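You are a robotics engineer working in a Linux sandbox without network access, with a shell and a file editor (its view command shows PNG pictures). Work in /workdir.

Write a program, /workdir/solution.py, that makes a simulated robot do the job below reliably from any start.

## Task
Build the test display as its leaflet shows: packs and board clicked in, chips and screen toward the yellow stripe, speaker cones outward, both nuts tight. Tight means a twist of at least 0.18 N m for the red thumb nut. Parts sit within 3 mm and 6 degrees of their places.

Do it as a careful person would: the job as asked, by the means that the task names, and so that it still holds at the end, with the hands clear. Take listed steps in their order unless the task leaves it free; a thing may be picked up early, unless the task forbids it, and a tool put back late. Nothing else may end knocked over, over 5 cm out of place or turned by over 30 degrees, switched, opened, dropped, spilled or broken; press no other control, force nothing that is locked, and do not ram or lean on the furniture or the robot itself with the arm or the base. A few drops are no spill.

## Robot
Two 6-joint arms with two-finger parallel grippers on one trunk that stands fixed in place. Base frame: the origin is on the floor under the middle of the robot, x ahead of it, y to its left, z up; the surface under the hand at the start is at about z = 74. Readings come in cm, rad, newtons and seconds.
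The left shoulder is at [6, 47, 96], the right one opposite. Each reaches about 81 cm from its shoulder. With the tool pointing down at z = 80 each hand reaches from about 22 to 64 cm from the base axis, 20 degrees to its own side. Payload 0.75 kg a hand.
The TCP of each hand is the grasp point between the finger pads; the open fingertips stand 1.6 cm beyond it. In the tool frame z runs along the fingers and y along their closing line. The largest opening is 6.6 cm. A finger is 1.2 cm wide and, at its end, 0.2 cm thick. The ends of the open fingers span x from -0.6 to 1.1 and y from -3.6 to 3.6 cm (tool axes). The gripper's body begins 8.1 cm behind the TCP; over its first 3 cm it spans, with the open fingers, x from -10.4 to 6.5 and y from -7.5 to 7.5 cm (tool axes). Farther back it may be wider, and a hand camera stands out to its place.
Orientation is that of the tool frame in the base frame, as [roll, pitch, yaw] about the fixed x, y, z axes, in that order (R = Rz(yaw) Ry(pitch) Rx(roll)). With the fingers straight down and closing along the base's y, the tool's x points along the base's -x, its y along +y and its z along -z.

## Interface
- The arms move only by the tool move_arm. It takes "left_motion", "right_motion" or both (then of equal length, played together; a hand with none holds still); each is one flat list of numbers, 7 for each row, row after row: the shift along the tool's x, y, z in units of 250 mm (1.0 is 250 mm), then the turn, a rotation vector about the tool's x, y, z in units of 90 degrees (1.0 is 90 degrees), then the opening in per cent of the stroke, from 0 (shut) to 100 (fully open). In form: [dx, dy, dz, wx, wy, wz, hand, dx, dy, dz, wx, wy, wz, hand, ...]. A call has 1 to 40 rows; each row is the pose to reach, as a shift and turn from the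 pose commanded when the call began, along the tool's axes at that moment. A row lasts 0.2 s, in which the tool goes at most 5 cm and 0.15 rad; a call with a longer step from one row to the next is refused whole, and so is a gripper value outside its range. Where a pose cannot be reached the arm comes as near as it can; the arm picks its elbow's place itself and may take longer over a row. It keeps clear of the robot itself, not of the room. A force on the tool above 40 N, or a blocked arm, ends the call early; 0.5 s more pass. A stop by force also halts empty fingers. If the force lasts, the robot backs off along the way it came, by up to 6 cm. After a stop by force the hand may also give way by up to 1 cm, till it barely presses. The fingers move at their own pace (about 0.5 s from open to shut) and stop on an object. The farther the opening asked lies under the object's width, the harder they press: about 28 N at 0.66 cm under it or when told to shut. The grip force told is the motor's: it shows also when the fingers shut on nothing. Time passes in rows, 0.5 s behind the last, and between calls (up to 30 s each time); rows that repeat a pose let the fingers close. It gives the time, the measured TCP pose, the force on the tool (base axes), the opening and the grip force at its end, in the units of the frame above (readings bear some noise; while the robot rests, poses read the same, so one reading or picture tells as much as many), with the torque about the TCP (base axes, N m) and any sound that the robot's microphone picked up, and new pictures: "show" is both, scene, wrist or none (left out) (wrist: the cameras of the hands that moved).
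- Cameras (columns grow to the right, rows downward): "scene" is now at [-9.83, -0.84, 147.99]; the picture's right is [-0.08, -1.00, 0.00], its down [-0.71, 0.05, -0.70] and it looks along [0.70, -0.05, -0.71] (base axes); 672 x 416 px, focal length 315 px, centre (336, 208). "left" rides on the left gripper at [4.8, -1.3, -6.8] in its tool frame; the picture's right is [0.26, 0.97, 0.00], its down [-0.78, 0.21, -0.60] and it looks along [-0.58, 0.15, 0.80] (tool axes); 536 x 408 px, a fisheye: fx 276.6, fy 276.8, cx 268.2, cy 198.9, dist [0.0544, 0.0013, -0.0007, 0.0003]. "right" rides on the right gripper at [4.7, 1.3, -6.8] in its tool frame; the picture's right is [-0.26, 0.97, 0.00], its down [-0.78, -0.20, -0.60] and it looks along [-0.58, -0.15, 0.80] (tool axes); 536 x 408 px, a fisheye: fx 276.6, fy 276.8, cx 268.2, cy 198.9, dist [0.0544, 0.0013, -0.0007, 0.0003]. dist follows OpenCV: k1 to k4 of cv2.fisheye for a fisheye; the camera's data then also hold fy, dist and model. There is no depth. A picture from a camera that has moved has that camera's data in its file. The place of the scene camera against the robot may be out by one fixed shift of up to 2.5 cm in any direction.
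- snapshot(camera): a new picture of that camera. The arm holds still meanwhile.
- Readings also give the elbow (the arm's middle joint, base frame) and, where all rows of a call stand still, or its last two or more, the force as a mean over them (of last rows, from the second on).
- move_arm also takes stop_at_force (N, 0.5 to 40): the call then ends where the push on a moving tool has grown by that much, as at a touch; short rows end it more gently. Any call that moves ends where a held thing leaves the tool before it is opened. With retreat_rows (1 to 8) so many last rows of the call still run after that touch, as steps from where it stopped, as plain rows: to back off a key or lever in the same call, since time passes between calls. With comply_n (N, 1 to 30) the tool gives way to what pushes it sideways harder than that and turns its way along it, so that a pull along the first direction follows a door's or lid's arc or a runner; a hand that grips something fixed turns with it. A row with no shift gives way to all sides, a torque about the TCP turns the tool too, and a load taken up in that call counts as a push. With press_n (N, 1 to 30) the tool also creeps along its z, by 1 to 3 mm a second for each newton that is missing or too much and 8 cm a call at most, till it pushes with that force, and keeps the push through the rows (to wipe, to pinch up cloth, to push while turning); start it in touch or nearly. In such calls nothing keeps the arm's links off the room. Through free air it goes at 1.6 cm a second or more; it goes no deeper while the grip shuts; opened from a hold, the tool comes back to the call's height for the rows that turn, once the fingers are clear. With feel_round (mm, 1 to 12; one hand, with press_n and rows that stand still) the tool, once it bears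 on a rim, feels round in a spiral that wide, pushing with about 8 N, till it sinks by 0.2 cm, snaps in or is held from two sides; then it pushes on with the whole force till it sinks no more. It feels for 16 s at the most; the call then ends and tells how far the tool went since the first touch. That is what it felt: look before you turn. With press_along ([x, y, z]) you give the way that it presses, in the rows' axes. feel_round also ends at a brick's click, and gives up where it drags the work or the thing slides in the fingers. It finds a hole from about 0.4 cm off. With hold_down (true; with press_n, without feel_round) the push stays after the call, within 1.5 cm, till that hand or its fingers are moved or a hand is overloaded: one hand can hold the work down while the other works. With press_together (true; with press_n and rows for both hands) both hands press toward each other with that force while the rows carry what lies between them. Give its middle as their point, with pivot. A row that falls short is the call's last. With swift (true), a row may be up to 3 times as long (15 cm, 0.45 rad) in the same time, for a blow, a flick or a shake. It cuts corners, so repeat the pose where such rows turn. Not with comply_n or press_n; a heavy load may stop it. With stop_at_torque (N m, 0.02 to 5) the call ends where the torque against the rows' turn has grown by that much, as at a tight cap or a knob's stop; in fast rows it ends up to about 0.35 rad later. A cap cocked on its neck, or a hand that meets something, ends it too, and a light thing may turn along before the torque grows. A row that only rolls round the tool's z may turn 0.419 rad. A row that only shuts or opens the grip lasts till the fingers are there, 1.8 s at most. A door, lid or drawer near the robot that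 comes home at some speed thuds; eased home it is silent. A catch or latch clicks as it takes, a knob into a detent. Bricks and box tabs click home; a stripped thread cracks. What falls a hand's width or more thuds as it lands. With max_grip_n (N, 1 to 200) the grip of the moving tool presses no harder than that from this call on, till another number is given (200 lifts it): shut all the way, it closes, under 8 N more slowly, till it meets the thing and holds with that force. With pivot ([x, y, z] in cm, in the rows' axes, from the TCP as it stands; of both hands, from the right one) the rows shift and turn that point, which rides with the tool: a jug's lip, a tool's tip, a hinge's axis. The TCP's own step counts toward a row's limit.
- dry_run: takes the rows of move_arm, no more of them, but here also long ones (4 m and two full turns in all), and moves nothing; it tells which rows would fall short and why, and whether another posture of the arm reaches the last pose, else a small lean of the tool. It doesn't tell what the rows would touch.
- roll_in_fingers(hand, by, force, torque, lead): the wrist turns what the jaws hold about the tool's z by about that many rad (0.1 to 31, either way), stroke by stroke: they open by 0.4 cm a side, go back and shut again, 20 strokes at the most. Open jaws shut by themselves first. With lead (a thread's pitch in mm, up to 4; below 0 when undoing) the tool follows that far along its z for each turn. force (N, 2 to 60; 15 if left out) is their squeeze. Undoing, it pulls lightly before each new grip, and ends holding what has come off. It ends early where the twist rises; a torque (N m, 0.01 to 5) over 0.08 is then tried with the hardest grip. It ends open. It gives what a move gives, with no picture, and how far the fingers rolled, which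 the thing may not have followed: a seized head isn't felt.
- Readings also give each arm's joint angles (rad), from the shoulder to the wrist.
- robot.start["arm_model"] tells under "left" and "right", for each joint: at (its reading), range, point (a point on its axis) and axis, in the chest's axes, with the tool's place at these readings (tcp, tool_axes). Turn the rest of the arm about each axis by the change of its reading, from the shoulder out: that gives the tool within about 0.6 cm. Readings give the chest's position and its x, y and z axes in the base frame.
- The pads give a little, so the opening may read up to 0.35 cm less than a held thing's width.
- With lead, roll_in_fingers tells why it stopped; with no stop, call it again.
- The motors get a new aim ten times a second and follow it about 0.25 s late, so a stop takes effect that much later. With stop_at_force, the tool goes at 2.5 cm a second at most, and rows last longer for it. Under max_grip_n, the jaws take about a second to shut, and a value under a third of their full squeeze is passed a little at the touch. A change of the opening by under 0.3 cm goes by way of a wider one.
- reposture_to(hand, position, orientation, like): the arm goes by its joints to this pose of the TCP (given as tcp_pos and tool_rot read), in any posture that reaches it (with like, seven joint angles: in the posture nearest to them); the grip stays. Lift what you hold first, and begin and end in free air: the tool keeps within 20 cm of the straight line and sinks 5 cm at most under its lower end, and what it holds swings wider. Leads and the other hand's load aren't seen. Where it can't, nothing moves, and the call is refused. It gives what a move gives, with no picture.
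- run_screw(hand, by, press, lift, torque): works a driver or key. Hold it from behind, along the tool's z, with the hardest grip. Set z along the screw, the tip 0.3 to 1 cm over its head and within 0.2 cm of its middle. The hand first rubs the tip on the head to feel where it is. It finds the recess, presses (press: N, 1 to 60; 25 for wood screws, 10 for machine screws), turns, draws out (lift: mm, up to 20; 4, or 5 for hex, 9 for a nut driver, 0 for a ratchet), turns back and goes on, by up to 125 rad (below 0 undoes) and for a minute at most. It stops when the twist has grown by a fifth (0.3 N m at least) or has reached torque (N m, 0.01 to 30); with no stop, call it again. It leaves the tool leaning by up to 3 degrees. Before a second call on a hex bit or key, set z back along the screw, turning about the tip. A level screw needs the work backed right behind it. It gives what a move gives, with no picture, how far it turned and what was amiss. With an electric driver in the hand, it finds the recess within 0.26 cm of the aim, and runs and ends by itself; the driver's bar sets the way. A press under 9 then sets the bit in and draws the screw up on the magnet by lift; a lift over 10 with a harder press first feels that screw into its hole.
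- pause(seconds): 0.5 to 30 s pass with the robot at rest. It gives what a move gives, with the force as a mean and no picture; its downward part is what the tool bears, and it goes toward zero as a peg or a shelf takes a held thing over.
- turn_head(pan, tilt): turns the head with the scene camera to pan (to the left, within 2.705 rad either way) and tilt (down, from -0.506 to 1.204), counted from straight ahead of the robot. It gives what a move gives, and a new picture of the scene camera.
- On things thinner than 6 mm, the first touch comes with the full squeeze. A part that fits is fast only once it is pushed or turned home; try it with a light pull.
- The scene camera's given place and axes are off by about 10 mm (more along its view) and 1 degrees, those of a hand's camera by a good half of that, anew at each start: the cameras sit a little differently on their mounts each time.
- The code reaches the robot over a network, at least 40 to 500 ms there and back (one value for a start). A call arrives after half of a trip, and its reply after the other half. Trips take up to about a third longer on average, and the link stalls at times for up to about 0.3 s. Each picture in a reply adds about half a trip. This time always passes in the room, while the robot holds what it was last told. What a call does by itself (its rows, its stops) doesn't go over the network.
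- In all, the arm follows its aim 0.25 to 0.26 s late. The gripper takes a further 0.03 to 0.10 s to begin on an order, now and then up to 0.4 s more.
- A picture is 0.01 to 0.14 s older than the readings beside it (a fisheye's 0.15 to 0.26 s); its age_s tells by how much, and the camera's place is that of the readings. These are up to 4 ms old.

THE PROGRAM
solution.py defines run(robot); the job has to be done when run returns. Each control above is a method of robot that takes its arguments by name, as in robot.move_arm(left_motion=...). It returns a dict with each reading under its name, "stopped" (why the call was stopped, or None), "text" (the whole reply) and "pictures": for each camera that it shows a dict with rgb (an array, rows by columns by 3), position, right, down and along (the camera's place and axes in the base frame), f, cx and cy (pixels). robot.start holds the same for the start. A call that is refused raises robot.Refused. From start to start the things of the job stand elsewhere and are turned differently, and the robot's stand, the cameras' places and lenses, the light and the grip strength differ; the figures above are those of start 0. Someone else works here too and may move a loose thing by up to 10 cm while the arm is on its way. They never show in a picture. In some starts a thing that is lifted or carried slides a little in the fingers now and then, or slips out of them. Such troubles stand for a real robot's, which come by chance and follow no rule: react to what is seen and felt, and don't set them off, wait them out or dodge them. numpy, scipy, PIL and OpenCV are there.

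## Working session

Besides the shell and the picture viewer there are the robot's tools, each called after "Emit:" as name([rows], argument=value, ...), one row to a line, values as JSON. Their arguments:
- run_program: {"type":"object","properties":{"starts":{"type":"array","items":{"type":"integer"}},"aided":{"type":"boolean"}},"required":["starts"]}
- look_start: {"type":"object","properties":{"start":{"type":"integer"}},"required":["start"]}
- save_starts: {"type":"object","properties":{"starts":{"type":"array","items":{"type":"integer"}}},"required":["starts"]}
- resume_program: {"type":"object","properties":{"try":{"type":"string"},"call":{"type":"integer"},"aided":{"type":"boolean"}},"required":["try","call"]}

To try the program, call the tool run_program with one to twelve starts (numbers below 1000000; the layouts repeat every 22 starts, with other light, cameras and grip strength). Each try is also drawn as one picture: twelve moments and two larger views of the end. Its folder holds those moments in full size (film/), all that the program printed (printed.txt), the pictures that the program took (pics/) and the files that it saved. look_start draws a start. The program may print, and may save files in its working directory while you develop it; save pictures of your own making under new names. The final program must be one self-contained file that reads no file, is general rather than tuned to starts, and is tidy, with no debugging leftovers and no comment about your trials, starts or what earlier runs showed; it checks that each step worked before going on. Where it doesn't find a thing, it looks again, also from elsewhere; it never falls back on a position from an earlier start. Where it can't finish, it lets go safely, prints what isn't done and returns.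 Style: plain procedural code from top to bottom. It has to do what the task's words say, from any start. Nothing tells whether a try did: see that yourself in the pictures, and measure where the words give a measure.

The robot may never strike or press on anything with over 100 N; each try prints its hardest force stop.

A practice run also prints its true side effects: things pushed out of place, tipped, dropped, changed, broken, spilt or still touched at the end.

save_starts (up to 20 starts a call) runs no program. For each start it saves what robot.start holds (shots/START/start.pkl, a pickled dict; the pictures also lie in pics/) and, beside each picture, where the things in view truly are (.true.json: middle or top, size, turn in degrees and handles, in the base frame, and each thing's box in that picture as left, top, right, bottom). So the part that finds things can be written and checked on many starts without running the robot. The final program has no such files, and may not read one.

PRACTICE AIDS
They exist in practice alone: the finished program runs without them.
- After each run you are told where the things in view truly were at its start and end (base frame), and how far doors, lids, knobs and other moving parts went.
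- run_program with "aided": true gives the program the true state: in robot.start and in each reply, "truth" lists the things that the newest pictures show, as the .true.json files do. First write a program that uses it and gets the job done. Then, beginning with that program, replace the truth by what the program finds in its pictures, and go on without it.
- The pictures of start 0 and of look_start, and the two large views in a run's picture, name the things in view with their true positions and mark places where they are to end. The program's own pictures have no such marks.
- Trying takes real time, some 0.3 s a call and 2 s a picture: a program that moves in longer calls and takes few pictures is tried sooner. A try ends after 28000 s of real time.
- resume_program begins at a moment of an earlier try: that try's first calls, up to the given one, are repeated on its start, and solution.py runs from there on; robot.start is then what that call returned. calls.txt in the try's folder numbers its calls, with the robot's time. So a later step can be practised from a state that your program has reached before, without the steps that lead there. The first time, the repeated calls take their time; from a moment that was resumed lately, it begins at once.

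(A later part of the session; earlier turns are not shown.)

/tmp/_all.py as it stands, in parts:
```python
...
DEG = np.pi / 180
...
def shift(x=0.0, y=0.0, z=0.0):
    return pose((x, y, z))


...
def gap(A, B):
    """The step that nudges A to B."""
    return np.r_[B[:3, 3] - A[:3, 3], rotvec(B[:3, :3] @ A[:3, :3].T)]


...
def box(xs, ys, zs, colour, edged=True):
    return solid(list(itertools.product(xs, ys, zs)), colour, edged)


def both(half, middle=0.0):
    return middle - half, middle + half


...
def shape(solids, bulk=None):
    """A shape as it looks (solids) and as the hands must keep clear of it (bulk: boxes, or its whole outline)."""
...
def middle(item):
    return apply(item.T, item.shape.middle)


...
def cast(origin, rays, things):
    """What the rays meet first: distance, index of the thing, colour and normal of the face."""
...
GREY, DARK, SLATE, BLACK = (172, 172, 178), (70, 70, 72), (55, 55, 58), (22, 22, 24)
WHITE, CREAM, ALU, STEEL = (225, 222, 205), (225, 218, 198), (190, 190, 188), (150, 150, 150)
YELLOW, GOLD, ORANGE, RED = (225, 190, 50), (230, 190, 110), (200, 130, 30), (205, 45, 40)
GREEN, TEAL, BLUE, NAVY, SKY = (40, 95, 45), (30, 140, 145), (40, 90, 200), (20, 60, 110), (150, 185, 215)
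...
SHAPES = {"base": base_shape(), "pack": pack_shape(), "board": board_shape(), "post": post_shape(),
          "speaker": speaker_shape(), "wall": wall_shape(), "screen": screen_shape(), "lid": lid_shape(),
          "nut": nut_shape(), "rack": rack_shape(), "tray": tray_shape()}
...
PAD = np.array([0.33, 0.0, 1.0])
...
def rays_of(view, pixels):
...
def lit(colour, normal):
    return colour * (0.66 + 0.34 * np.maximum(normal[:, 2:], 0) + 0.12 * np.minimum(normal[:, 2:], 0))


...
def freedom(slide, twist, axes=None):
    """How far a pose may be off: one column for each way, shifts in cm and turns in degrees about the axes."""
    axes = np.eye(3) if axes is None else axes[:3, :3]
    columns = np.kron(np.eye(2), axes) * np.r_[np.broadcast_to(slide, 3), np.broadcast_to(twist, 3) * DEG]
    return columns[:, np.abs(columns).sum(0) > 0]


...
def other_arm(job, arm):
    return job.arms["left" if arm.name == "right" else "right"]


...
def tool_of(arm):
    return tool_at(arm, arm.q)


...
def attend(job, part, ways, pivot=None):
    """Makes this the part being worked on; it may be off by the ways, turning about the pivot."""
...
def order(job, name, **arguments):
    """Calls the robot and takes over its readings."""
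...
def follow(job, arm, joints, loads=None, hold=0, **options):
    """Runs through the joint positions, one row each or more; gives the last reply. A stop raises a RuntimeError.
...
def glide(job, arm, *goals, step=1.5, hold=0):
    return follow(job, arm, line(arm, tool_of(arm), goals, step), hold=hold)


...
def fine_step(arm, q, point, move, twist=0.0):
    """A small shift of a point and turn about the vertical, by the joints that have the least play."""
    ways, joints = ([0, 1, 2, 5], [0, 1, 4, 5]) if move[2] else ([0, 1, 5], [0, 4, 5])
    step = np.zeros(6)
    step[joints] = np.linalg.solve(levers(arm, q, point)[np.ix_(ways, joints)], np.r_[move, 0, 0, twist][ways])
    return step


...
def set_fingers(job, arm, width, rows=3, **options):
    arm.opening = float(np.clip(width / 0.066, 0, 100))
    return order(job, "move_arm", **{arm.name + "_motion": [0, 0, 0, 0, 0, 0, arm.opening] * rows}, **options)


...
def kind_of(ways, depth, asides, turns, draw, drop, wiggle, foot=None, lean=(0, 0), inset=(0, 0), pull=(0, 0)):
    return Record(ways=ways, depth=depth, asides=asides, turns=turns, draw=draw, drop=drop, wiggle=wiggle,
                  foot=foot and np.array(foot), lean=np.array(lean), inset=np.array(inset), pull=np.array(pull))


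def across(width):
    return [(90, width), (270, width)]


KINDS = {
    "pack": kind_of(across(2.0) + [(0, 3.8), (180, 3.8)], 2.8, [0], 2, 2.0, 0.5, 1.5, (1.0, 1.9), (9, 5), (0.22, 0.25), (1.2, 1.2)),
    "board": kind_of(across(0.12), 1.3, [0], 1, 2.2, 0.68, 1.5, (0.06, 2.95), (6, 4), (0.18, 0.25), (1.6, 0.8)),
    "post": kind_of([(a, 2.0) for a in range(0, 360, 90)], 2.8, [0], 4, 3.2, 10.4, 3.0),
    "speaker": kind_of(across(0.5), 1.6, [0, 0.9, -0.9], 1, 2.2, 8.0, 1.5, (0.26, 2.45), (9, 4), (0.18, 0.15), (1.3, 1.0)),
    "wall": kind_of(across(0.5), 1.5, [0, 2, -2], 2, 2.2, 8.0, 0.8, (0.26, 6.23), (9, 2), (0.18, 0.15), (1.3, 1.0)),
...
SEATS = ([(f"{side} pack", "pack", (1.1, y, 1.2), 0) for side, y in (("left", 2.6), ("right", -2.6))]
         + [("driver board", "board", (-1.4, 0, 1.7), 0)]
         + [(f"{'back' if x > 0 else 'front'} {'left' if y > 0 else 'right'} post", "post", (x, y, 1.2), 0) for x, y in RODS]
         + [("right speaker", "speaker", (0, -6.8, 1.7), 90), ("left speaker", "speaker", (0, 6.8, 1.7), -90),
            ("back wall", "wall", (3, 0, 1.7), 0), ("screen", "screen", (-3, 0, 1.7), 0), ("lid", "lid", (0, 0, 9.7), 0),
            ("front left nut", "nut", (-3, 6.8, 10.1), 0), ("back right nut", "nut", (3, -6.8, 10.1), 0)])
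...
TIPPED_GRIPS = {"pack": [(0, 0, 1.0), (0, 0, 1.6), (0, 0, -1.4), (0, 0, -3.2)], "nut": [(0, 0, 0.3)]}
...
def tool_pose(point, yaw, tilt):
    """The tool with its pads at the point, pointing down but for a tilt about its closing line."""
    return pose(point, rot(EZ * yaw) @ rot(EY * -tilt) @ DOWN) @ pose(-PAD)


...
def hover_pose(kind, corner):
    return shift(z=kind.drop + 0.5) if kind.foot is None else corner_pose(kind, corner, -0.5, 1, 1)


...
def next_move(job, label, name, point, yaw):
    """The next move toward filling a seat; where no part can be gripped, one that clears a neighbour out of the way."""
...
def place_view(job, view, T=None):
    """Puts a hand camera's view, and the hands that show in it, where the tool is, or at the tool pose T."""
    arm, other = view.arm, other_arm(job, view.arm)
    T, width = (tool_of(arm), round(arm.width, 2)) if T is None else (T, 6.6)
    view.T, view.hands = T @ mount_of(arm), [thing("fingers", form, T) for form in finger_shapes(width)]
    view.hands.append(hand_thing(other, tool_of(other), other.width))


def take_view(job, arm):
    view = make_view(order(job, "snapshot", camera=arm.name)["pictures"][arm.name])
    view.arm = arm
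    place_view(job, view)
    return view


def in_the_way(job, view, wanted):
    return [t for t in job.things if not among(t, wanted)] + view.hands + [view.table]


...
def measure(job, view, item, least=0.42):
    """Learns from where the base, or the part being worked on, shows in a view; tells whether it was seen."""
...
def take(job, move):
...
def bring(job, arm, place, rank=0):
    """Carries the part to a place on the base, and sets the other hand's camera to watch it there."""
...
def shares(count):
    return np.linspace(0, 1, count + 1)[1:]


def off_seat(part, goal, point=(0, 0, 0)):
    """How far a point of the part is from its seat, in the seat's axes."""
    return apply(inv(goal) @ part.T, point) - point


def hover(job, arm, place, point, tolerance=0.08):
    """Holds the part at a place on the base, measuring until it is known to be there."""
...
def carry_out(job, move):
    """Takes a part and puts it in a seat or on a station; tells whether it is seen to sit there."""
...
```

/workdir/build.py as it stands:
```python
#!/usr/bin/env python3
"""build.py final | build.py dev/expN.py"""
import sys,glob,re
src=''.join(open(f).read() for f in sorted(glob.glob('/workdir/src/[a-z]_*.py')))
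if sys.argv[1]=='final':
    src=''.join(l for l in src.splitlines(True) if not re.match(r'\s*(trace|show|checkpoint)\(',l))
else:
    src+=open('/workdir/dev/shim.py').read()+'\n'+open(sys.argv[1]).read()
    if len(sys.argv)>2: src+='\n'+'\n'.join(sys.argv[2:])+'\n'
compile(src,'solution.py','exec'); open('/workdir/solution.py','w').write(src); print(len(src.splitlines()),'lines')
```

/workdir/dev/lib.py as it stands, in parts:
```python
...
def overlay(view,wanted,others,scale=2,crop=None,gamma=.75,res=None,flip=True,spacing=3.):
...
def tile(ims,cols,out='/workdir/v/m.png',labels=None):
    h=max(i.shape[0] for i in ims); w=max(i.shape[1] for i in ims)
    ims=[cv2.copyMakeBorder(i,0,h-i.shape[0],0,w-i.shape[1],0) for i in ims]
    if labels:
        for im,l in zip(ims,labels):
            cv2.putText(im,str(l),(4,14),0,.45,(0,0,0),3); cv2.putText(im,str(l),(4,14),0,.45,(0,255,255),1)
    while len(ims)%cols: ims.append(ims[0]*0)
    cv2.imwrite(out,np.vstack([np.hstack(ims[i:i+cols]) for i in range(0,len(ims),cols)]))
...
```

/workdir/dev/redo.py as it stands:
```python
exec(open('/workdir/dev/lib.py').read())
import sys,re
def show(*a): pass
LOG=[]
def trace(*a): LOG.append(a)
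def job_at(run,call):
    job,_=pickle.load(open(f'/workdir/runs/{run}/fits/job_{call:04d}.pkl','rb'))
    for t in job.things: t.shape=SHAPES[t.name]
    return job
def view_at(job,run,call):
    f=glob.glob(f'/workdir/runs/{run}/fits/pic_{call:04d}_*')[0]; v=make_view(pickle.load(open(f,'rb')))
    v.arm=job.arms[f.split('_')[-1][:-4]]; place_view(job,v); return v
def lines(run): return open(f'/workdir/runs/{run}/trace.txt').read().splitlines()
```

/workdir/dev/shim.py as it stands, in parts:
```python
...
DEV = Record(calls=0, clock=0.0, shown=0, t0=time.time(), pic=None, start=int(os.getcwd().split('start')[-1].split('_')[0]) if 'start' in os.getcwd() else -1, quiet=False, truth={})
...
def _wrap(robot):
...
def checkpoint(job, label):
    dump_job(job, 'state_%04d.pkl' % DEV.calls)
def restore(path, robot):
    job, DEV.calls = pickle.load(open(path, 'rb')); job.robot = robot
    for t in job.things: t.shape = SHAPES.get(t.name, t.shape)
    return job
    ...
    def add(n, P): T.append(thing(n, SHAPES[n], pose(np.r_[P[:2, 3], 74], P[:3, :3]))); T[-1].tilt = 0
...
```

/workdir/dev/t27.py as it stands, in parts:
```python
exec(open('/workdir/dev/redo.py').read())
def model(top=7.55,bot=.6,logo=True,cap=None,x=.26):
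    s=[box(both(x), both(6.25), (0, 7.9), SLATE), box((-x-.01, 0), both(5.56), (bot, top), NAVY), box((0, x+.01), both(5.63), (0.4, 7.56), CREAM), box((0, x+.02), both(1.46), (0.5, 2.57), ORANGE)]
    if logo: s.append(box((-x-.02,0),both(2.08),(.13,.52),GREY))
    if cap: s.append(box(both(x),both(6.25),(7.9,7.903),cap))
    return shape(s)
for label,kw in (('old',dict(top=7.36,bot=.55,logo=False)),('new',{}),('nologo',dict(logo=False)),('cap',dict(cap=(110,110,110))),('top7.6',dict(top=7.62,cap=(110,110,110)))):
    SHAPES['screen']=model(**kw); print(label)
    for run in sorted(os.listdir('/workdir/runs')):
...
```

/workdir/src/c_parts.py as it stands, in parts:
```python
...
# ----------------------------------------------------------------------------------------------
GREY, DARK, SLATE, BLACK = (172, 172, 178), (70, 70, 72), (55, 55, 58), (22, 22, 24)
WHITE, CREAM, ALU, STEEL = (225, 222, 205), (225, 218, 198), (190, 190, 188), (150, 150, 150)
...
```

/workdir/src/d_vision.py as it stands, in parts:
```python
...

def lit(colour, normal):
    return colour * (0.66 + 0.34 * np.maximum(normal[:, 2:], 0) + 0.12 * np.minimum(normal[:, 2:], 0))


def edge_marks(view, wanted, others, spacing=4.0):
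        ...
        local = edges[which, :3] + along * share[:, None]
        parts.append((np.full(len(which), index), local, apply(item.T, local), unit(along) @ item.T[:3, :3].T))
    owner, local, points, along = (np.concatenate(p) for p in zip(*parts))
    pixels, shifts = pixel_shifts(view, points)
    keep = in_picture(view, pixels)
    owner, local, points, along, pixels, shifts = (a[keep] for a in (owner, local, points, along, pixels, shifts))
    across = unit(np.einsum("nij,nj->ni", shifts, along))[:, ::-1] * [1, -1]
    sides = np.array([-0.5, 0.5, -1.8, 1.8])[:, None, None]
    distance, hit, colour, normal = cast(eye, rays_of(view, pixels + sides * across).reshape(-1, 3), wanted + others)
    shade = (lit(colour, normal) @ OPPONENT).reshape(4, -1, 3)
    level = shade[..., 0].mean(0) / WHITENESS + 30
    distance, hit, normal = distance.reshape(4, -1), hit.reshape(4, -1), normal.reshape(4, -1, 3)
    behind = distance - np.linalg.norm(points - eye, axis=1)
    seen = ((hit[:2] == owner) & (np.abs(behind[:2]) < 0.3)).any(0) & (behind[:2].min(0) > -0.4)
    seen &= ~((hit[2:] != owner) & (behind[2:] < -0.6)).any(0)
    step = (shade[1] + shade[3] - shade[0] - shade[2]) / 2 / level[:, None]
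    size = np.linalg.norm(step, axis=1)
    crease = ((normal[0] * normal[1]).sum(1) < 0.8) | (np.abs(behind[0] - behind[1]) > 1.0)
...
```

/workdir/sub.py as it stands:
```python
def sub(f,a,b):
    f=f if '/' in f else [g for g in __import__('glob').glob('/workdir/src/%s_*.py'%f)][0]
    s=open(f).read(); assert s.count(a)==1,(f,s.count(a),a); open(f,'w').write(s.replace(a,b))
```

View /workdir/v/m.png

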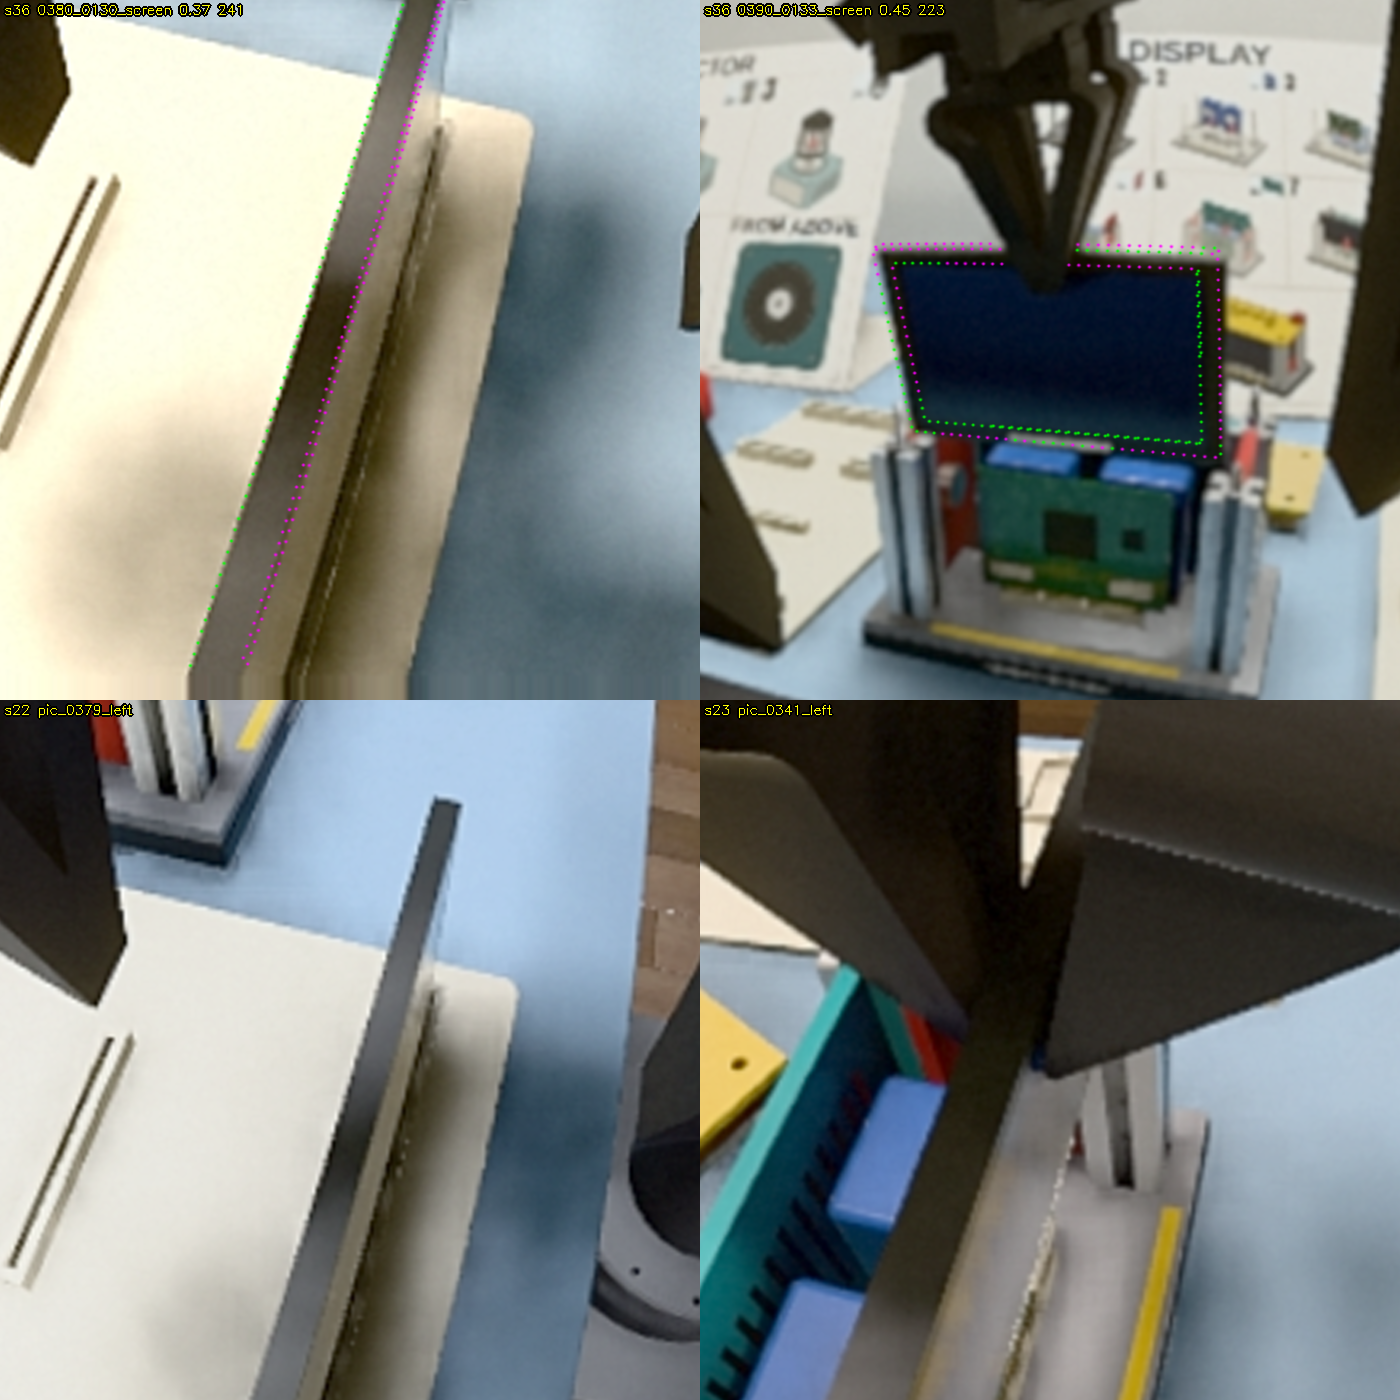

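```bash
cd /workdir; python3 - <<'E'
from sub import sub
sub('d','''def lit(colour, normal):
    return colour * (0.66 + 0.34 * np.maximum(normal[:, 2:], 0) + 0.12 * np.minimum(normal[:, 2:], 0))
''','''def lit(colour, normal, rays):
    """The colour that a face shows; the screen mirrors the pale room where it is seen at a slant."""
    plain = colour * (0.66 + 0.34 * np.maximum(normal[:, 2:], 0) + 0.12 * np.minimum(normal[:, 2:], 0))
    glossy = (colour == GLASS).all(1) | (colour == NAVY).all(1)
    glare = (glossy * (1 - np.abs((normal * rays).sum(1))) ** 5)[:, None]
    return (plain ** 2.2 + glare * 200 ** 2.2) ** 0.4545
''')
sub('d','''    distance, hit, colour, normal = cast(eye, rays_of(view, pixels + sides * across).reshape(-1, 3), wanted + others)
    shade = (lit(colour, normal) @''','''    rays = rays_of(view, pixels + sides * across).reshape(-1, 3)
    distance, hit, colour, normal = cast(eye, rays, wanted + others)
    shade = (lit(colour, normal, rays) @''')
sub('c','GREY, DARK, SLATE, BLACK = (172, 172, 178), (70, 70, 72), (55, 55, 58), (22, 22, 24)','GREY, DARK, SLATE, GLASS, BLACK = (172, 172, 178), (70, 70, 72), (55, 55, 58), (50, 50, 50), (22, 22, 24)')
s=open('dev/t27.py').read()
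a=s.index('def model'); b=s.index("    SHAPES['screen']")
s=s[:a]+'''def model(top=7.55,bot=.6,logo=True,cap=None,x=.26,edged=False,z=(.13,.52)):
    s=[box(both(x), both(6.25), (0, 7.9), GLASS), box((-x-.01, 0), both(5.56), (bot, top), NAVY, edged), box((0, x+.01), both(5.63), (0.4, 7.56), CREAM), box((0, x+.02), both(1.46), (0.5, 2.57), ORANGE)]
    if logo: s.append(box((-x-.02,0),both(2.08),z,GREY))
    if cap: s.append(box(both(x),both(6.25),(7.9,7.903),cap))
    return shape(s)
for label,kw in (('edged',dict(edged=True)),('new',{}),('nologo',dict(logo=False))):
'''+s[b:]
open('dev/t27.py','w').write(s)
E
python3 dev/t27.py
```

```text
edged
013_start22 0.65 [-2.6  1.9  1.3] 0.78 [-0.1  1.8  1.9] | held 0.44 [ 0.7  0.6  0.1 -2.5  0.  -0.6] [ 0.4  0.  -0.4 -0.  -2.1  0. ]
013_start23 0.60 [-0.5  0.7  0.3] 0.83 [0.3 3.  3. ] | held 0.46 [ 0.6  1.1  0.   1.8 -0.1  0.3] [ 1.   0.  -0.4 -0.   1.6  0. ]
013_start25 0.65 [ 0.5 -1.   0.1] 0.82 [-1.2  3.   3.2] | held 0.46 [ 0.6  0.5 -0.4  2.2 -0.   0.4] [ 0.5  0.  -0.1 -0.   1.9  0. ]
013_start33 0.60 [1.6 1.5 0.7] 0.80 [0.6 2.6 2. ] | held 0.45 [ 1.   1.9 -0.9  1.6 -0.1  0. ] [ 1.8  0.   0.  -0.   1.6  0. ]
013_start35 0.65 [-1.2  1.   1.7] 0.89 [0.  1.9 2.4] | held 0.47 [ 0.7 -0.6 -1.1 -1.8  0.  -0.4] [-0.6  0.   0.9 -0.  -1.5  0. ]
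013_start36 0.71 [-0.6  0.6  0.6] 0.83 [0.3 2.8 3.5] | held 0.44 [ 0.6  0.1 -0.  -2.5  0.  -0.7] [-0.1  0.  -0.2 -0.  -2.2  0. ]
013_start38 0.62 [ 1.  -0.7 -0.6] 0.84 [ 0.3 -1.6  2.5] | held 0.47 [-0.9  0.8 -0.5 -0.1  0.4 -0. ] [-0.1  0.1  0.9 -0.1  0.   0. ]
new
013_start22 0.62 [-0.5  0.9  1.1] 0.78 [-0.1  1.8  1.9] | held 0.52 [-1.9  0.   1.9 -0.1  0.6  0.1] [ 0.2 -0.2 -1.3  0.2 -0.1 -0. ]
013_start23 0.83 [-0.2  1.   0.5] 0.83 [0.3 3.  3. ] | held 0.52 [-1.5  0.1  1.5 -0.1  0.8 -0.1] [ 0.1 -0.2 -1.1  0.1 -0.1 -0. ]
013_start25 0.88 [ 0.4 -0.8  0.4] 0.84 [-1.2  2.7  3.2] | held 0.48 [-0.8  0.4  0.4  1.2  0.3  0.1] [ 0.3 -0.1 -0.3  0.1  1.1 -0. ]
013_start33 0.80 [2.1 1.7 0.3] 0.80 [0.6 2.6 2. ] | held 0.49 [-1.2  0.6  1.9 -0.3  0.5 -0.1] [ 0.2 -0.1 -1.6  0.1 -0.3 -0. ]
013_start35 0.78 [ 1.2 -0.8  0.8] 0.89 [0.  1.9 2.4] | held 0.57 [-0.8 -0.   0.3 -0.2  0.6 -0.3] [ 0.  -0.1 -0.1  0.1 -0.1  0. ]
013_start36 0.85 [-0.5  0.5  0.6] 0.83 [0.2 2.8 3.5] | held 0.56 [-1.7 -0.4  1.6 -0.4  0.5  0.2] [-0.2 -0.2 -1.1  0.1 -0.4 -0.1]
013_start38 0.84 [ 1.  -0.9 -0.5] 0.84 [ 0.3 -1.6  2.5] | held 0.56 [-1.   0.9 -0.2 -0.1  0.3 -0.2] [-0.4  0.1  0.8 -0.1 -0.   0.1]
nologo
013_start22 0.62 [-0.4  0.9  1. ] 0.78 [-0.1  1.8  1.9] | held 0.50 [-0.   0.8  3.1  0.1 -0.6  0.3] [ 0.6  0.2 -2.9 -0.1  0.1 -0. ]
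013_start23 0.83 [-0.3  1.1  0.5] 0.83 [0.3 3.  3. ] | held 0.50 [ 0.2  0.7  3.3  0.2 -0.3  0.1] [ 0.1  0.1 -3.3 -0.1  0.2  0. ]
013_start25 0.88 [ 0.4 -0.7  0.4] 0.80 [0.  4.3 2.1] | held 0.41 [-0.2  0.1  2.7  0.5 -0.3  0.1] [-1.2  0.1 -2.3 -0.1  0.4  0. ]
013_start33 0.80 [2.1 1.7 0.4] 0.80 [0.6 2.6 2. ] | held 0.50 [-0.2  1.   2.6  0.  -0.1  0.1] [ 0.2  0.  -2.6 -0.   0.1 -0. ]
013_start35 0.78 [ 1.2 -0.8  0.9] 0.89 [0.  1.9 2.4] | held 0.58 [ 0.8  0.6  1.4  0.2 -0.4 -0. ] [ 0.2  0.2 -1.6 -0.1  0.2  0. ]
013_start36 0.85 [-0.5  0.5  0.6] 0.83 [0.2 2.8 3.5] | held 0.57 [-0.5  0.3  2.7  0.1 -0.4  0.4] [ 0.2  0.1 -2.4 -0.1  0.1 -0. ]
013_start38 0.84 [ 1.  -0.9 -0.5] 0.83 [ 0.4 -1.9  2.2] | held 0.50 [-0.7  0.8 -0.2  0.1  0.2 -0.3] [-0.4  0.1  0.7 -0.  -0.1  0.1]
```

```bash
cd /workdir; grep -h "gripped 0.[45]" runs/013_start3[356]/trace.txt | cut -c1-40; cat > dev/t28.py <<'E'
exec(open('/workdir/dev/redo.py').read())
def model(top=7.55,bot=.6,logo=True,cap=None,x=.26,edged=False,z=(.13,.52)):
    s=[box(both(x), both(6.25), (0, 7.9), GLASS), box((-x-.01, 0), both(5.56), (bot, top), NAVY, edged), box((0, x+.01), both(5.63), (0.4, 7.56), CREAM), box((0, x+.02), both(1.46), (0.5, 2.57), ORANGE)]
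    if logo: s.append(box((-x-.02,0),both(2.08),z,GREY))
    return shape(s)
SHAPES['screen']=model()
ims=[]
def show(job,view,wanted,res):
    if wanted[0].name=='screen': ims.append(overlay(view,wanted,[],5,(middle(wanted[0]),(720,480)),.6,res))
for run,c in (('013_start36',390),('013_start23',341),('013_start22',388)):
    job=job_at(run,c); arm=[a for a in job.arms.values() if a.held][0]; g=arm.grip
    w,o=view_at(job,run,c-1),view_at(job,run,c); measure(job,w,job.base); place_view(job,o); measure(job,o,job.base); place_view(job,w)
    ims.append(overlay(w,[arm.held],in_the_way(job,w,[arm.held]),5,(middle(arm.held),(720,480)),.6,spacing=8))
    measure(job,w,arm.held,.3)
tile(ims,2)
E
python3 dev/t28.py
```

```text
232 477s gripped 0.42 [-0.43 -0.17 0.06 
257 531s gripped 0.42 [0.45 -0.60 0.53 0
284 584s gripped 0.42 [-0.93 0.47 -0.48 
315 649s gripped 0.42 [-1.70 2.24 1.17 -
341 702s gripped 0.45 [0.27 -1.05 0.15 -
318 692s gripped 0.44 [0.25 -1.26 0.86 0
346 752s gripped 0.44 [1.06 0.49 -0.46 0
375 810s gripped 0.44 [-0.33 0.16 -1.58 
404 876s gripped 0.44 [-1.25 0.64 0.54 0
433 933s gripped 0.48 [0.18 -0.35 0.20 -
301 589s gripped 0.44 [-0.60 -0.23 -0.39
328 648s gripped 0.44 [0.13 -0.53 -1.70 
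355 702s gripped 0.44 [-0.50 0.87 0.87 -
384 764s gripped 0.46 [0.50 0.16 0.94 -0
```

View /workdir/v/m.png

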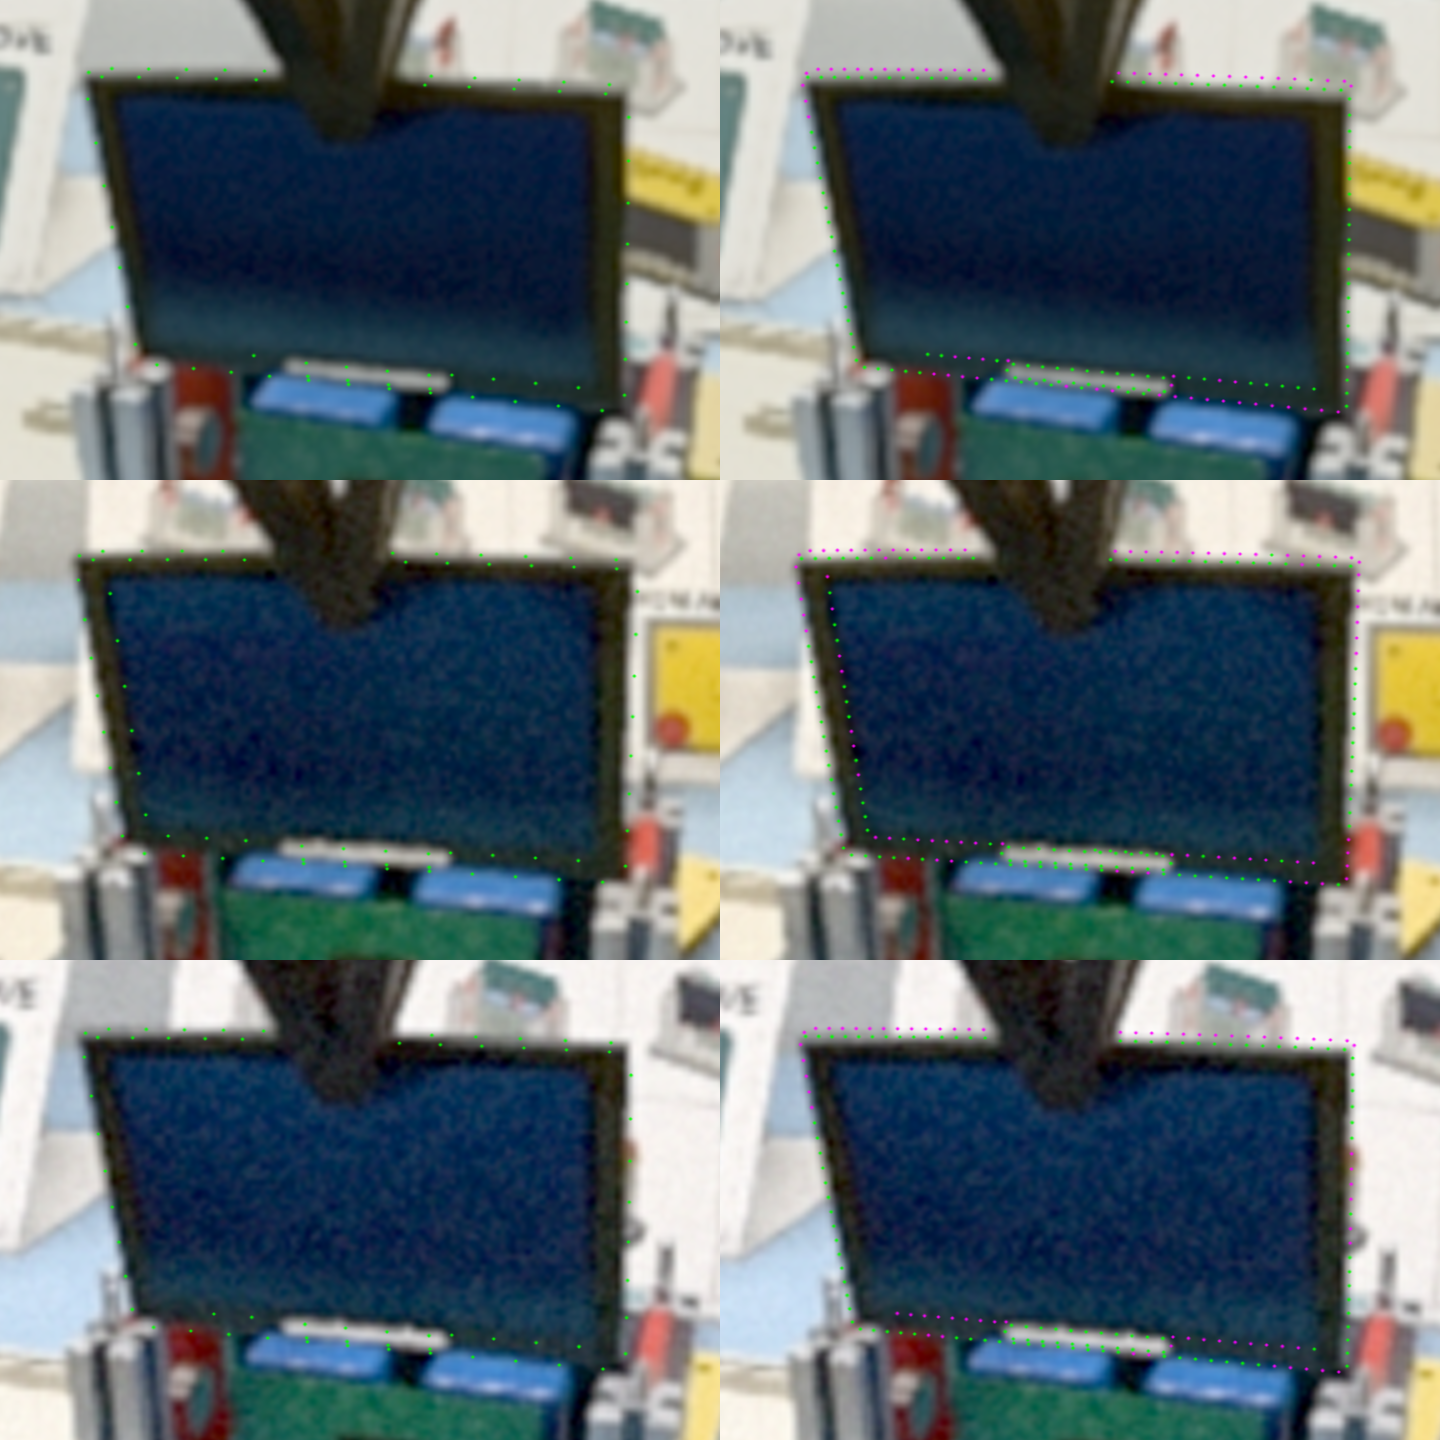

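```bash
cd /workdir; python3 - <<'E'
s=open('dev/t27.py').read()
a=s.index('def model'); b=s.index("    SHAPES['screen']")
s=s[:a]+'''def model(top=7.55,bot=.6,logo=True,cap=None,x=.26,edged=False,z=(.15,.55)):
    s=[box(both(x), both(6.25), (0, 7.9), GLASS), box((-x-.01, -x), both(5.56), (bot, top), NAVY, edged), box((x, x+.01), both(5.63), (0.4, 7.56), CREAM), box((x, x+.02), both(1.46), (0.5, 2.57), ORANGE)]
    if logo: s.append(box((-x-.02,-x),both(2.08),z,GREY))
    return shape(s)
for label,kw in (('edged',dict(edged=True,x=.28)),('new',dict(x=.28)),('nologo',dict(logo=False,x=.28))):
'''+s[b:]
open('dev/t27.py','w').write(s)
E
python3 dev/t27.py
```

```text
edged
013_start22 0.68 [-2.3  1.8  0.9] 0.85 [0.1 0.5 0.3] | held 0.53 [ 2.7  2.3 -1.4 -0.2 -1.1 -0.5] [ 1.8  0.3  0.7 -0.2 -0.1  0.1]
013_start23 0.58 [-1.1  1.5  0.9] 0.93 [0.2 1.2 1.1] | held 0.51 [ 2.2  1.3 -1.1  0.1 -1.  -0. ] [ 1.   0.2  0.4 -0.2  0.1  0. ]
013_start25 0.60 [-0.2 -0.7  0.5] 0.91 [-0.9  2.4  0.2] | held 0.49 [ 0.4  0.7 -0.2  2.1 -0.1  0.4] [ 0.7  0.  -0.3 -0.   1.8  0. ]
013_start33 0.60 [0.5 2.3 1.1] 0.89 [0.4 1.  0.5] | held 0.53 [ 2.   1.5 -1.7 -0.  -0.9  0. ] [ 1.6  0.2  0.9 -0.1  0.1  0. ]
013_start35 0.64 [-0.9  0.8  1.6] 0.96 [ 0.1 -0.   0.5] | held 0.52 [ 1.1  0.4 -1.4 -2.1 -0.1 -0.6] [ 0.4  0.   1.  -0.  -1.8  0. ]
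013_start36 0.70 [-0.7  0.7  0.3] 0.93 [0.2 1.1 1.3] | held 0.50 [ 2.   1.2 -1.8  0.5 -1.   0.2] [ 0.9  0.2  1.4 -0.2  0.5  0. ]
013_start38 0.58 [-0.3 -1.6 -0. ] 0.92 [ 0.4 -1.   0.3] | held 0.48 [ 0.6 -0.2 -1.6 -1.2 -0.3 -0.4] [ 0.9 -0.1  1.3  0.1  1.1  0. ]
new
013_start22 0.65 [-2.1  2.   0.9] 0.85 [-0.2  0.7  0.6] | held 0.60 [-2.4 -0.2  1.9 -0.2  0.9 -0. ] [-0.  -0.3 -1.2  0.2 -0.2 -0. ]
013_start23 0.81 [-0.5  1.2  0.3] 0.93 [0.2 1.2 1.1] | held 0.62 [-1.9  0.2  1.6 -0.3  0.9 -0.2] [ 0.2 -0.2 -1.2  0.2 -0.3 -0. ]
013_start25 0.86 [ 0.2 -0.7 -0. ] 0.91 [-0.9  2.4  0.2] | held 0.60 [-1.8 -0.2  1.3  0.   0.7 -0.2] [-0.6 -0.2 -0.6  0.2 -0.1 -0. ]
013_start33 0.79 [1.8 2.  0.1] 0.89 [0.4 1.  0.5] | held 0.54 [-1.7  0.2  1.2 -1.1  0.6 -0.2] [-0.  -0.2 -0.7  0.1 -1.2 -0. ]
013_start35 0.77 [ 1.6 -1.2  0.2] 0.96 [ 0.1 -0.   0.5] | held 0.65 [-1.4  0.3  0.3 -0.3  0.7 -0.2] [ 0.4 -0.2 -0.1  0.2 -0.3 -0. ]
013_start36 0.85 [-0.5  0.5 -0.1] 0.93 [0.2 1.1 1.4] | held 0.63 [-2.3 -0.5  1.3 -0.3  0.9  0. ] [-0.3 -0.3 -0.7  0.2 -0.3 -0. ]
013_start38 0.82 [ 0.9 -1.  -0.7] 0.92 [ 0.4 -1.   0.3] | held 0.60 [-1.5  1.2 -0.2 -0.3  0.5 -0. ] [-0.4  0.2  1.  -0.2  0.2  0.1]
nologo
013_start22 0.63 [-0.1  1.   1. ] 0.85 [-0.2  0.7  0.6] | held 0.51 [-1.7 -0.1  2.4 -0.2  0.4  0.2] [ 0.  -0.2 -2.   0.1 -0.2 -0. ]
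013_start23 0.81 [-0.5  1.3  0.3] 0.93 [0.2 1.2 1.1] | held 0.50 [-1.2  0.1  2.3 -0.6  0.4 -0.1] [-0.2 -0.1 -2.1  0.1 -0.6 -0. ]
013_start25 0.86 [ 0.1 -0.6  0. ] 0.91 [0.1 2.2 0.1] | held 0.51 [-1.4 -0.2  1.8  0.   0.5 -0.1] [-0.9 -0.2 -1.2  0.1 -0.1 -0. ]
013_start33 0.78 [ 2.1  1.6 -0.1] 0.89 [0.4 1.  0.5] | held 0.47 [-0.9  1.   2.4 -0.2  0.1  0.1] [ 0.3 -0.  -2.3  0.  -0.2 -0. ]
013_start35 0.78 [ 1.5 -1.1  0.1] 0.96 [ 0.1 -0.   0.5] | held 0.59 [-1.   0.5  0.8 -0.   0.5 -0.1] [ 0.5 -0.2 -0.8  0.1  0.  -0. ]
013_start36 0.85 [-0.5  0.5 -0.2] 0.93 [0.2 1.1 1.4] | held 0.56 [-1.2 -0.2  2.2 -0.2  0.2  0.2] [-0.1 -0.1 -1.9  0.1 -0.2 -0.1]
013_start38 0.82 [ 0.9 -1.  -0.7] 0.92 [ 0.4 -1.   0.3] | held 0.53 [-1.4  1.1 -0.1 -0.4  0.5 -0.1] [-0.4  0.2  0.8 -0.1  0.2  0.1]
```

```bash
cd /workdir; python3 - <<'E'
from sub import sub
sub('c','''    return shape([box(both(0.26), both(6.25), (0, 7.9), SLATE), box((-0.27, 0), both(5.56), (0.55, 7.36), NAVY),
                  box((0, 0.27), both(5.63), (0.4, 7.56), CREAM), box((0, 0.28), both(1.46), (0.5, 2.57), ORANGE)])''',
'''    return shape([box(both(0.28), both(6.25), (0, 7.9), GLASS), box((-0.285, -0.28), both(5.56), (0.6, 7.55), NAVY, False),
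                  box((-0.29, -0.28), both(2.08), (0.15, 0.55), GREY), box((0.28, 0.285), both(5.63), (0.4, 7.56), CREAM),
                  box((0.28, 0.29), both(1.46), (0.5, 2.57), ORANGE)])''')
E
cat > dev/t29.py <<'E'
exec(open('/workdir/dev/redo.py').read())
ims=[]
def show(job,view,wanted,res):
    if wanted[0].name in KINDS and view.arm.held and len(ims)<12: ims.append(overlay(view,wanted,[],1,None,.6,res))
for run in sorted(os.listdir('/workdir/runs')):
    if not run.startswith('013'): continue
    L=lines(run); first=set(); out=[]
    for i,l in enumerate(L):
        if ' hover 0' in l and ' measure ' in L[i-1]:
            c=int(l.split()[0]); name=L[i-1].split()[3]
            if name not in sys.argv[1:] or (name in first and run[-2:] not in ('26','38')): continue
            first.add(name)
            job=job_at(run,c); arm=[a for a in job.arms.values() if a.held][0]; g=arm.grip
            attend(job,arm.held,freedom([.25,.06,.25],[2,3,1]),PAD)
            w,o=view_at(job,run,c-1),view_at(job,run,c); measure(job,w,job.base); place_view(job,o); measure(job,o,job.base); place_view(job,w)
            measure(job,w,arm.held,.3); a=LOG[-1]; g1=arm.grip; place_view(job,o); measure(job,o,arm.held,.3); b=LOG[-1]
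            print(run,c,name,'w %.2f'%arm.width,'%.2f'%a[3],(gap(g,g1)*[10,10,10,57,57,57]).round(1),'own %.2f %d'%(b[3],b[4]),(gap(g,arm.grip)*[10,10,10,57,57,57]).round(1))
tile(ims,3)
E
python3 dev/t29.py board screen wall
```

```text
013_start22 139 board w 0.06 0.77 [-0.1 -1.2 -0.5  1.2  0.2 -0. ] own 0.60 154 [-0.3 -4.7 -1.4  4.3 -0.2 -0. ]
013_start22 361 wall w 0.43 0.86 [-0.   0.  -0.2  0.2  0.1 -0.4] own 0.72 159 [ 0.4  0.3 -0.1 -0.2  0.3 -0.2]
013_start22 388 screen w 0.47 0.65 [ 0.  -2.4 -1.9  2.   0.1  0. ] own 0.56 112 [-0.  -2.3 -1.8  1.4  0.1 -0.2]
013_start23 104 board w 0.04 0.74 [ 0.6 -1.1  0.3  1.1  0.2 -0.2] own 0.43 181 [ 0.5 -0.3  0.5  0.5  0.4 -0.4]
013_start23 314 wall w 0.43 0.81 [-0.4 -0.1  0.5  0.3  0.3 -0.4] own 0.75 176 [ 0.4  0.1  0.5  0.   0.4 -0.2]
013_start23 341 screen w 0.46 0.67 [ 0.1 -2.5 -2.   2.1 -0.1  0.2] own 0.63 89 [ 0.4 -1.5 -1.9  0.8  0.5 -0.9]
013_start25 174 board w 0.07 0.65 [ 0.3  1.3  1.4 -1.3  0.2 -0.4] own 0.73 166 [ 0.2 -0.2  1.9  0.4  0.5  0. ]
013_start25 405 wall w 0.43 0.67 [-0.8 -0.3  1.3  0.5 -0.1 -0.2] own 0.66 271 [-0.2 -0.2  1.6  0.2  0.4 -0. ]
013_start25 455 screen w 0.49 0.57 [-1.8  0.2  2.2 -0.4 -2.2 -0.2] own 0.71 112 [-1.4  0.9  4.5 -0.5 -3.2  0.4]
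013_start26 171 board w 0.24 0.72 [-0.7  1.  -1.1 -1.  -0.3 -0.1] own 0.43 209 [-0.3  1.2 -1.  -0.7 -0.3 -0.1]
013_start26 185 board w 0.24 0.73 [ 0.8  3.1 -0.2 -3.3  0.4 -0.1] own 0.51 192 [ 0.2  1.2 -0.7 -1.6 -0.2 -0.1]
013_start26 198 board w 0.24 0.72 [ 0.1  1.6  0.8 -1.7  0.2  0. ] own 0.42 204 [ 0.5  1.7  0.9 -1.6 -0.2  0.5]
013_start26 214 board w 0.24 0.73 [ 0.6  4.   0.3 -4.2  0.1 -0. ] own 0.40 111 [ 0.7  4.1  0.3 -4.3 -0.2 -0.1]
013_start26 228 board w 0.24 0.72 [ 1.1  5.2  0.4 -5.6  0.6  0.1] own 0.50 107 [ 0.9  5.2  0.4 -6.   0.4 -0.1]
013_start26 238 board w 0.24 0.73 [ 1.7 -0.2  3.   0.1  1.4  0. ] own 0.48 210 [2.3 0.2 3.2 0.3 1.2 0.1]
013_start26 253 board w 0.24 0.73 [ 0.6  5.2 -0.6 -5.4  0.5  0.1] own 0.58 107 [-0.3  3.5 -1.2 -4.4 -0.3 -0. ]
013_start26 267 board w 0.24 0.67 [ 0.5  1.   2.8 -1.2  1.5  0.1] own 0.47 207 [ 2.9  0.9  2.8 -0.5  2.1  0.1]
013_start33 114 board w 0.03 0.70 [ 1.4 -1.5  4.2  1.2  0.7  0. ] own 0.39 184 [ 1.4 -2.   3.9  1.8  0.9 -0.2]
013_start33 321 wall w 0.42 0.83 [ 0.2  0.1 -1.   0.2  0.3 -0.5] own 0.76 165 [ 0.8  0.2 -1.  -0.   0.4 -0.3]
013_start33 347 screen w 0.45 0.63 [ 0.4 -3.2 -1.9  2.7  0.  -0. ] own 0.66 94 [ 0.7 -1.6 -1.2  0.9  0.  -0.3]
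013_start35 189 board w 0.07 0.75 [ 1.1 -1.  -0.1  0.9  0.2 -0.2] own 0.30 189 [ 1.1 -1.  -0.1  0.9  0.2 -0.2]
013_start35 410 wall w 0.44 0.87 [ 0.4 -0.5  0.3  0.6  0.3 -0.2] own 0.71 185 [ 0.9 -0.4  0.1  0.5  0.3  0. ]
013_start35 439 screen w 0.48 0.67 [ 0.2 -2.  -0.7  1.7 -0.2  0.1] own 0.61 108 [ 0.5 -0.9 -0.5  0.6  0.1 -0.4]
013_start36 138 board w 0.04 0.74 [-0.  -1.3  0.1  1.3  0.1 -0. ] own 0.55 194 [-1.  -5.2 -1.   4.4 -0.9  0.4]
013_start36 362 wall w 0.44 0.85 [-0.8  0.3  0.4  0.  -0.  -0.5] own 0.71 147 [-0.3  0.3  0.3 -0.2 -0.1 -0.3]
013_start36 390 screen w 0.46 0.67 [-0.1 -2.7 -1.5  2.2  0.1  0.1] own 0.65 79 [ 0.2 -1.3 -1.3  0.9  0.4 -0.9]
013_start38 127 board w 0.24 0.68 [ 1.8 -1.6  0.6  1.6 -0.2  0.3] own 0.74 134 [ 1.5 -4.5  1.4  3.5  0.6  2.3]
013_start38 144 board w 0.03 0.68 [ 0.4  1.1  2.4 -0.8  2.1 -0.6] own 0.74 131 [ 0.3 -0.4  2.6  0.7  2.1  0.2]
013_start38 402 wall w 0.41 0.78 [ 0.8 -0.6  0.1  1.  -0.1 -0.2] own 0.74 152 [ 0.8 -0.4  0.4  0.8  0.2 -0.2]
013_start38 430 screen w 0.48 0.61 [-0.9  1.9  0.4 -1.4  0.4  0.5] own 0.67 108 [-0.3 -0.   1.1 -0.1 -0.1 -0.3]
```

```bash
cd /workdir; python3 - <<'E'
from sub import sub
sub('h','"board": kind_of(across(0.12), 1.3,','"board": kind_of(across(0.12), 1.05,')
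sub('k','''    set_fingers(job, arm, 0, 4)
    slip =''','''    set_fingers(job, arm, 0, 4)
    if part.name == "board" and arm.width > grip.width + 0.04:  # the fingertip is on the chip
        set_fingers(job, arm, 1.0)
        glide(job, arm, shift(z=0.25) @ tool_of(arm), step=0.1, hold=1)
        set_fingers(job, arm, 0, 4)
    slip =''')
sub('k','''        stuck += off_seat(part, goal)[2] > low + (0.8 if low else 0)
    return False''','''        stuck += off_seat(part, goal)[2] > low + (0.8 if low else 0)
    return off_seat(part, goal)[2] < 0.6''')
sub('k','''    for attempt in range(7):
        job.heard = ""
''','''    for dither in (0, 0, 0.12, -0.24, 0.36, -0.48, 0.24):
        job.heard, arm.grip = "", shift(y=dither) @ arm.grip
''')
sub('k','trace("ATTEMPT", move.part.name, attempt, done)','trace("ATTEMPT", move.part.name, dither, done)')
sub('h','''    shifts = [(0, aside, 0) for aside in kind.asides] + TIPPED_GRIPS.get(part.name, []) * int(tipped)
''','''    shifts = [(0, aside, 0) for aside in kind.asides] + TIPPED_GRIPS.get(part.name, []) * int(tipped)
    centring = shift(x=0.25 * (part.name == "nut"))  # a nut lies close to the wrist's axis
''')
sub('h','''Record(T=tool_pose(point, yaw * DEG, tilt * DEG), width''','''Record(T=tool_pose(point, yaw * DEG, tilt * DEG) @ centring, width''')
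sub('h','''loose=tool_pose(point, (yaw + twist) * DEG, tilt * DEG),''','''loose=tool_pose(point, (yaw + twist) * DEG, tilt * DEG) @ centring,''')
E
cat > dev/exp6.py <<'E'
RESUME=None
def nuts_true(job):
    take_view(job, job.arms[WATCH[0]])
    trace('TRUE', [(x['name'], x['centre'], x['yaw'], x['tilt']) for x in DEV.truth if x['name'] in ('red thumb nut','display base')] if isinstance(DEV.truth,list) else str(DEV.truth)[:1500])
WATCH=[None]
def run(robot):
    robot=_wrap(robot); job=restore(RESUME,robot)
    label,name,point,yaw=SEATS[13]
    while True:
        move=next_move(job,label,name,point,yaw); trace('MOVE',move.arm.name,move.grip.tilt,move.last)
        if move.last: break
        carry_out(job,move)
    arm,seat,kind,part=move.arm,move.goal.place,KINDS['nut'],move.part; WATCH[0]=other_arm(job,arm).name
    take(job,move); bring(job,arm,seat@hover_pose(kind,None))
    trace('hover',hover(job,arm,seat@hover_pose(kind,None),np.zeros(3))); checkpoint(job,'hover'); nuts_true(job)
    goal=job.base.T@seat
    for h in (1.5,1.2,.9,.6):
        off=gap(part.T,goal@shift(z=h)); step=fine_step(arm,arm.q,part.T[:3,3],off[:3]*[0,0,1])
        r=follow(job,arm,[arm.aim+step*s for s in shares(4)],hold=1)
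        trace('lowered',h,off_seat(part,goal)*10,r[arm.name+'_ft_force'],arm.q)
        if off_seat(part,goal)[2]>h+.2: break
    nuts_true(job); checkpoint(job,'on rod')
    for k in range(8):
        r=order(job,'roll_in_fingers',hand=arm.name,by=6.3,force=15,torque=.25,lead=1.0)
        trace('rolled',off_seat(part,goal)*10,arm.q,r['text'][:300].replace('\n',' | ')); nuts_true(job)
        if r['stopped']: break
E
python3 build.py dev/exp6.py "RESUME='/workdir/runs/013_start33/state_0399.pkl'" "LIMIT=2500"; tail -3 runs/013_start33/calls.txt
```

```text
1975 lines
397 818.9 s move_arm
398 818.9 s snapshot
399 819.3 s snapshot
```

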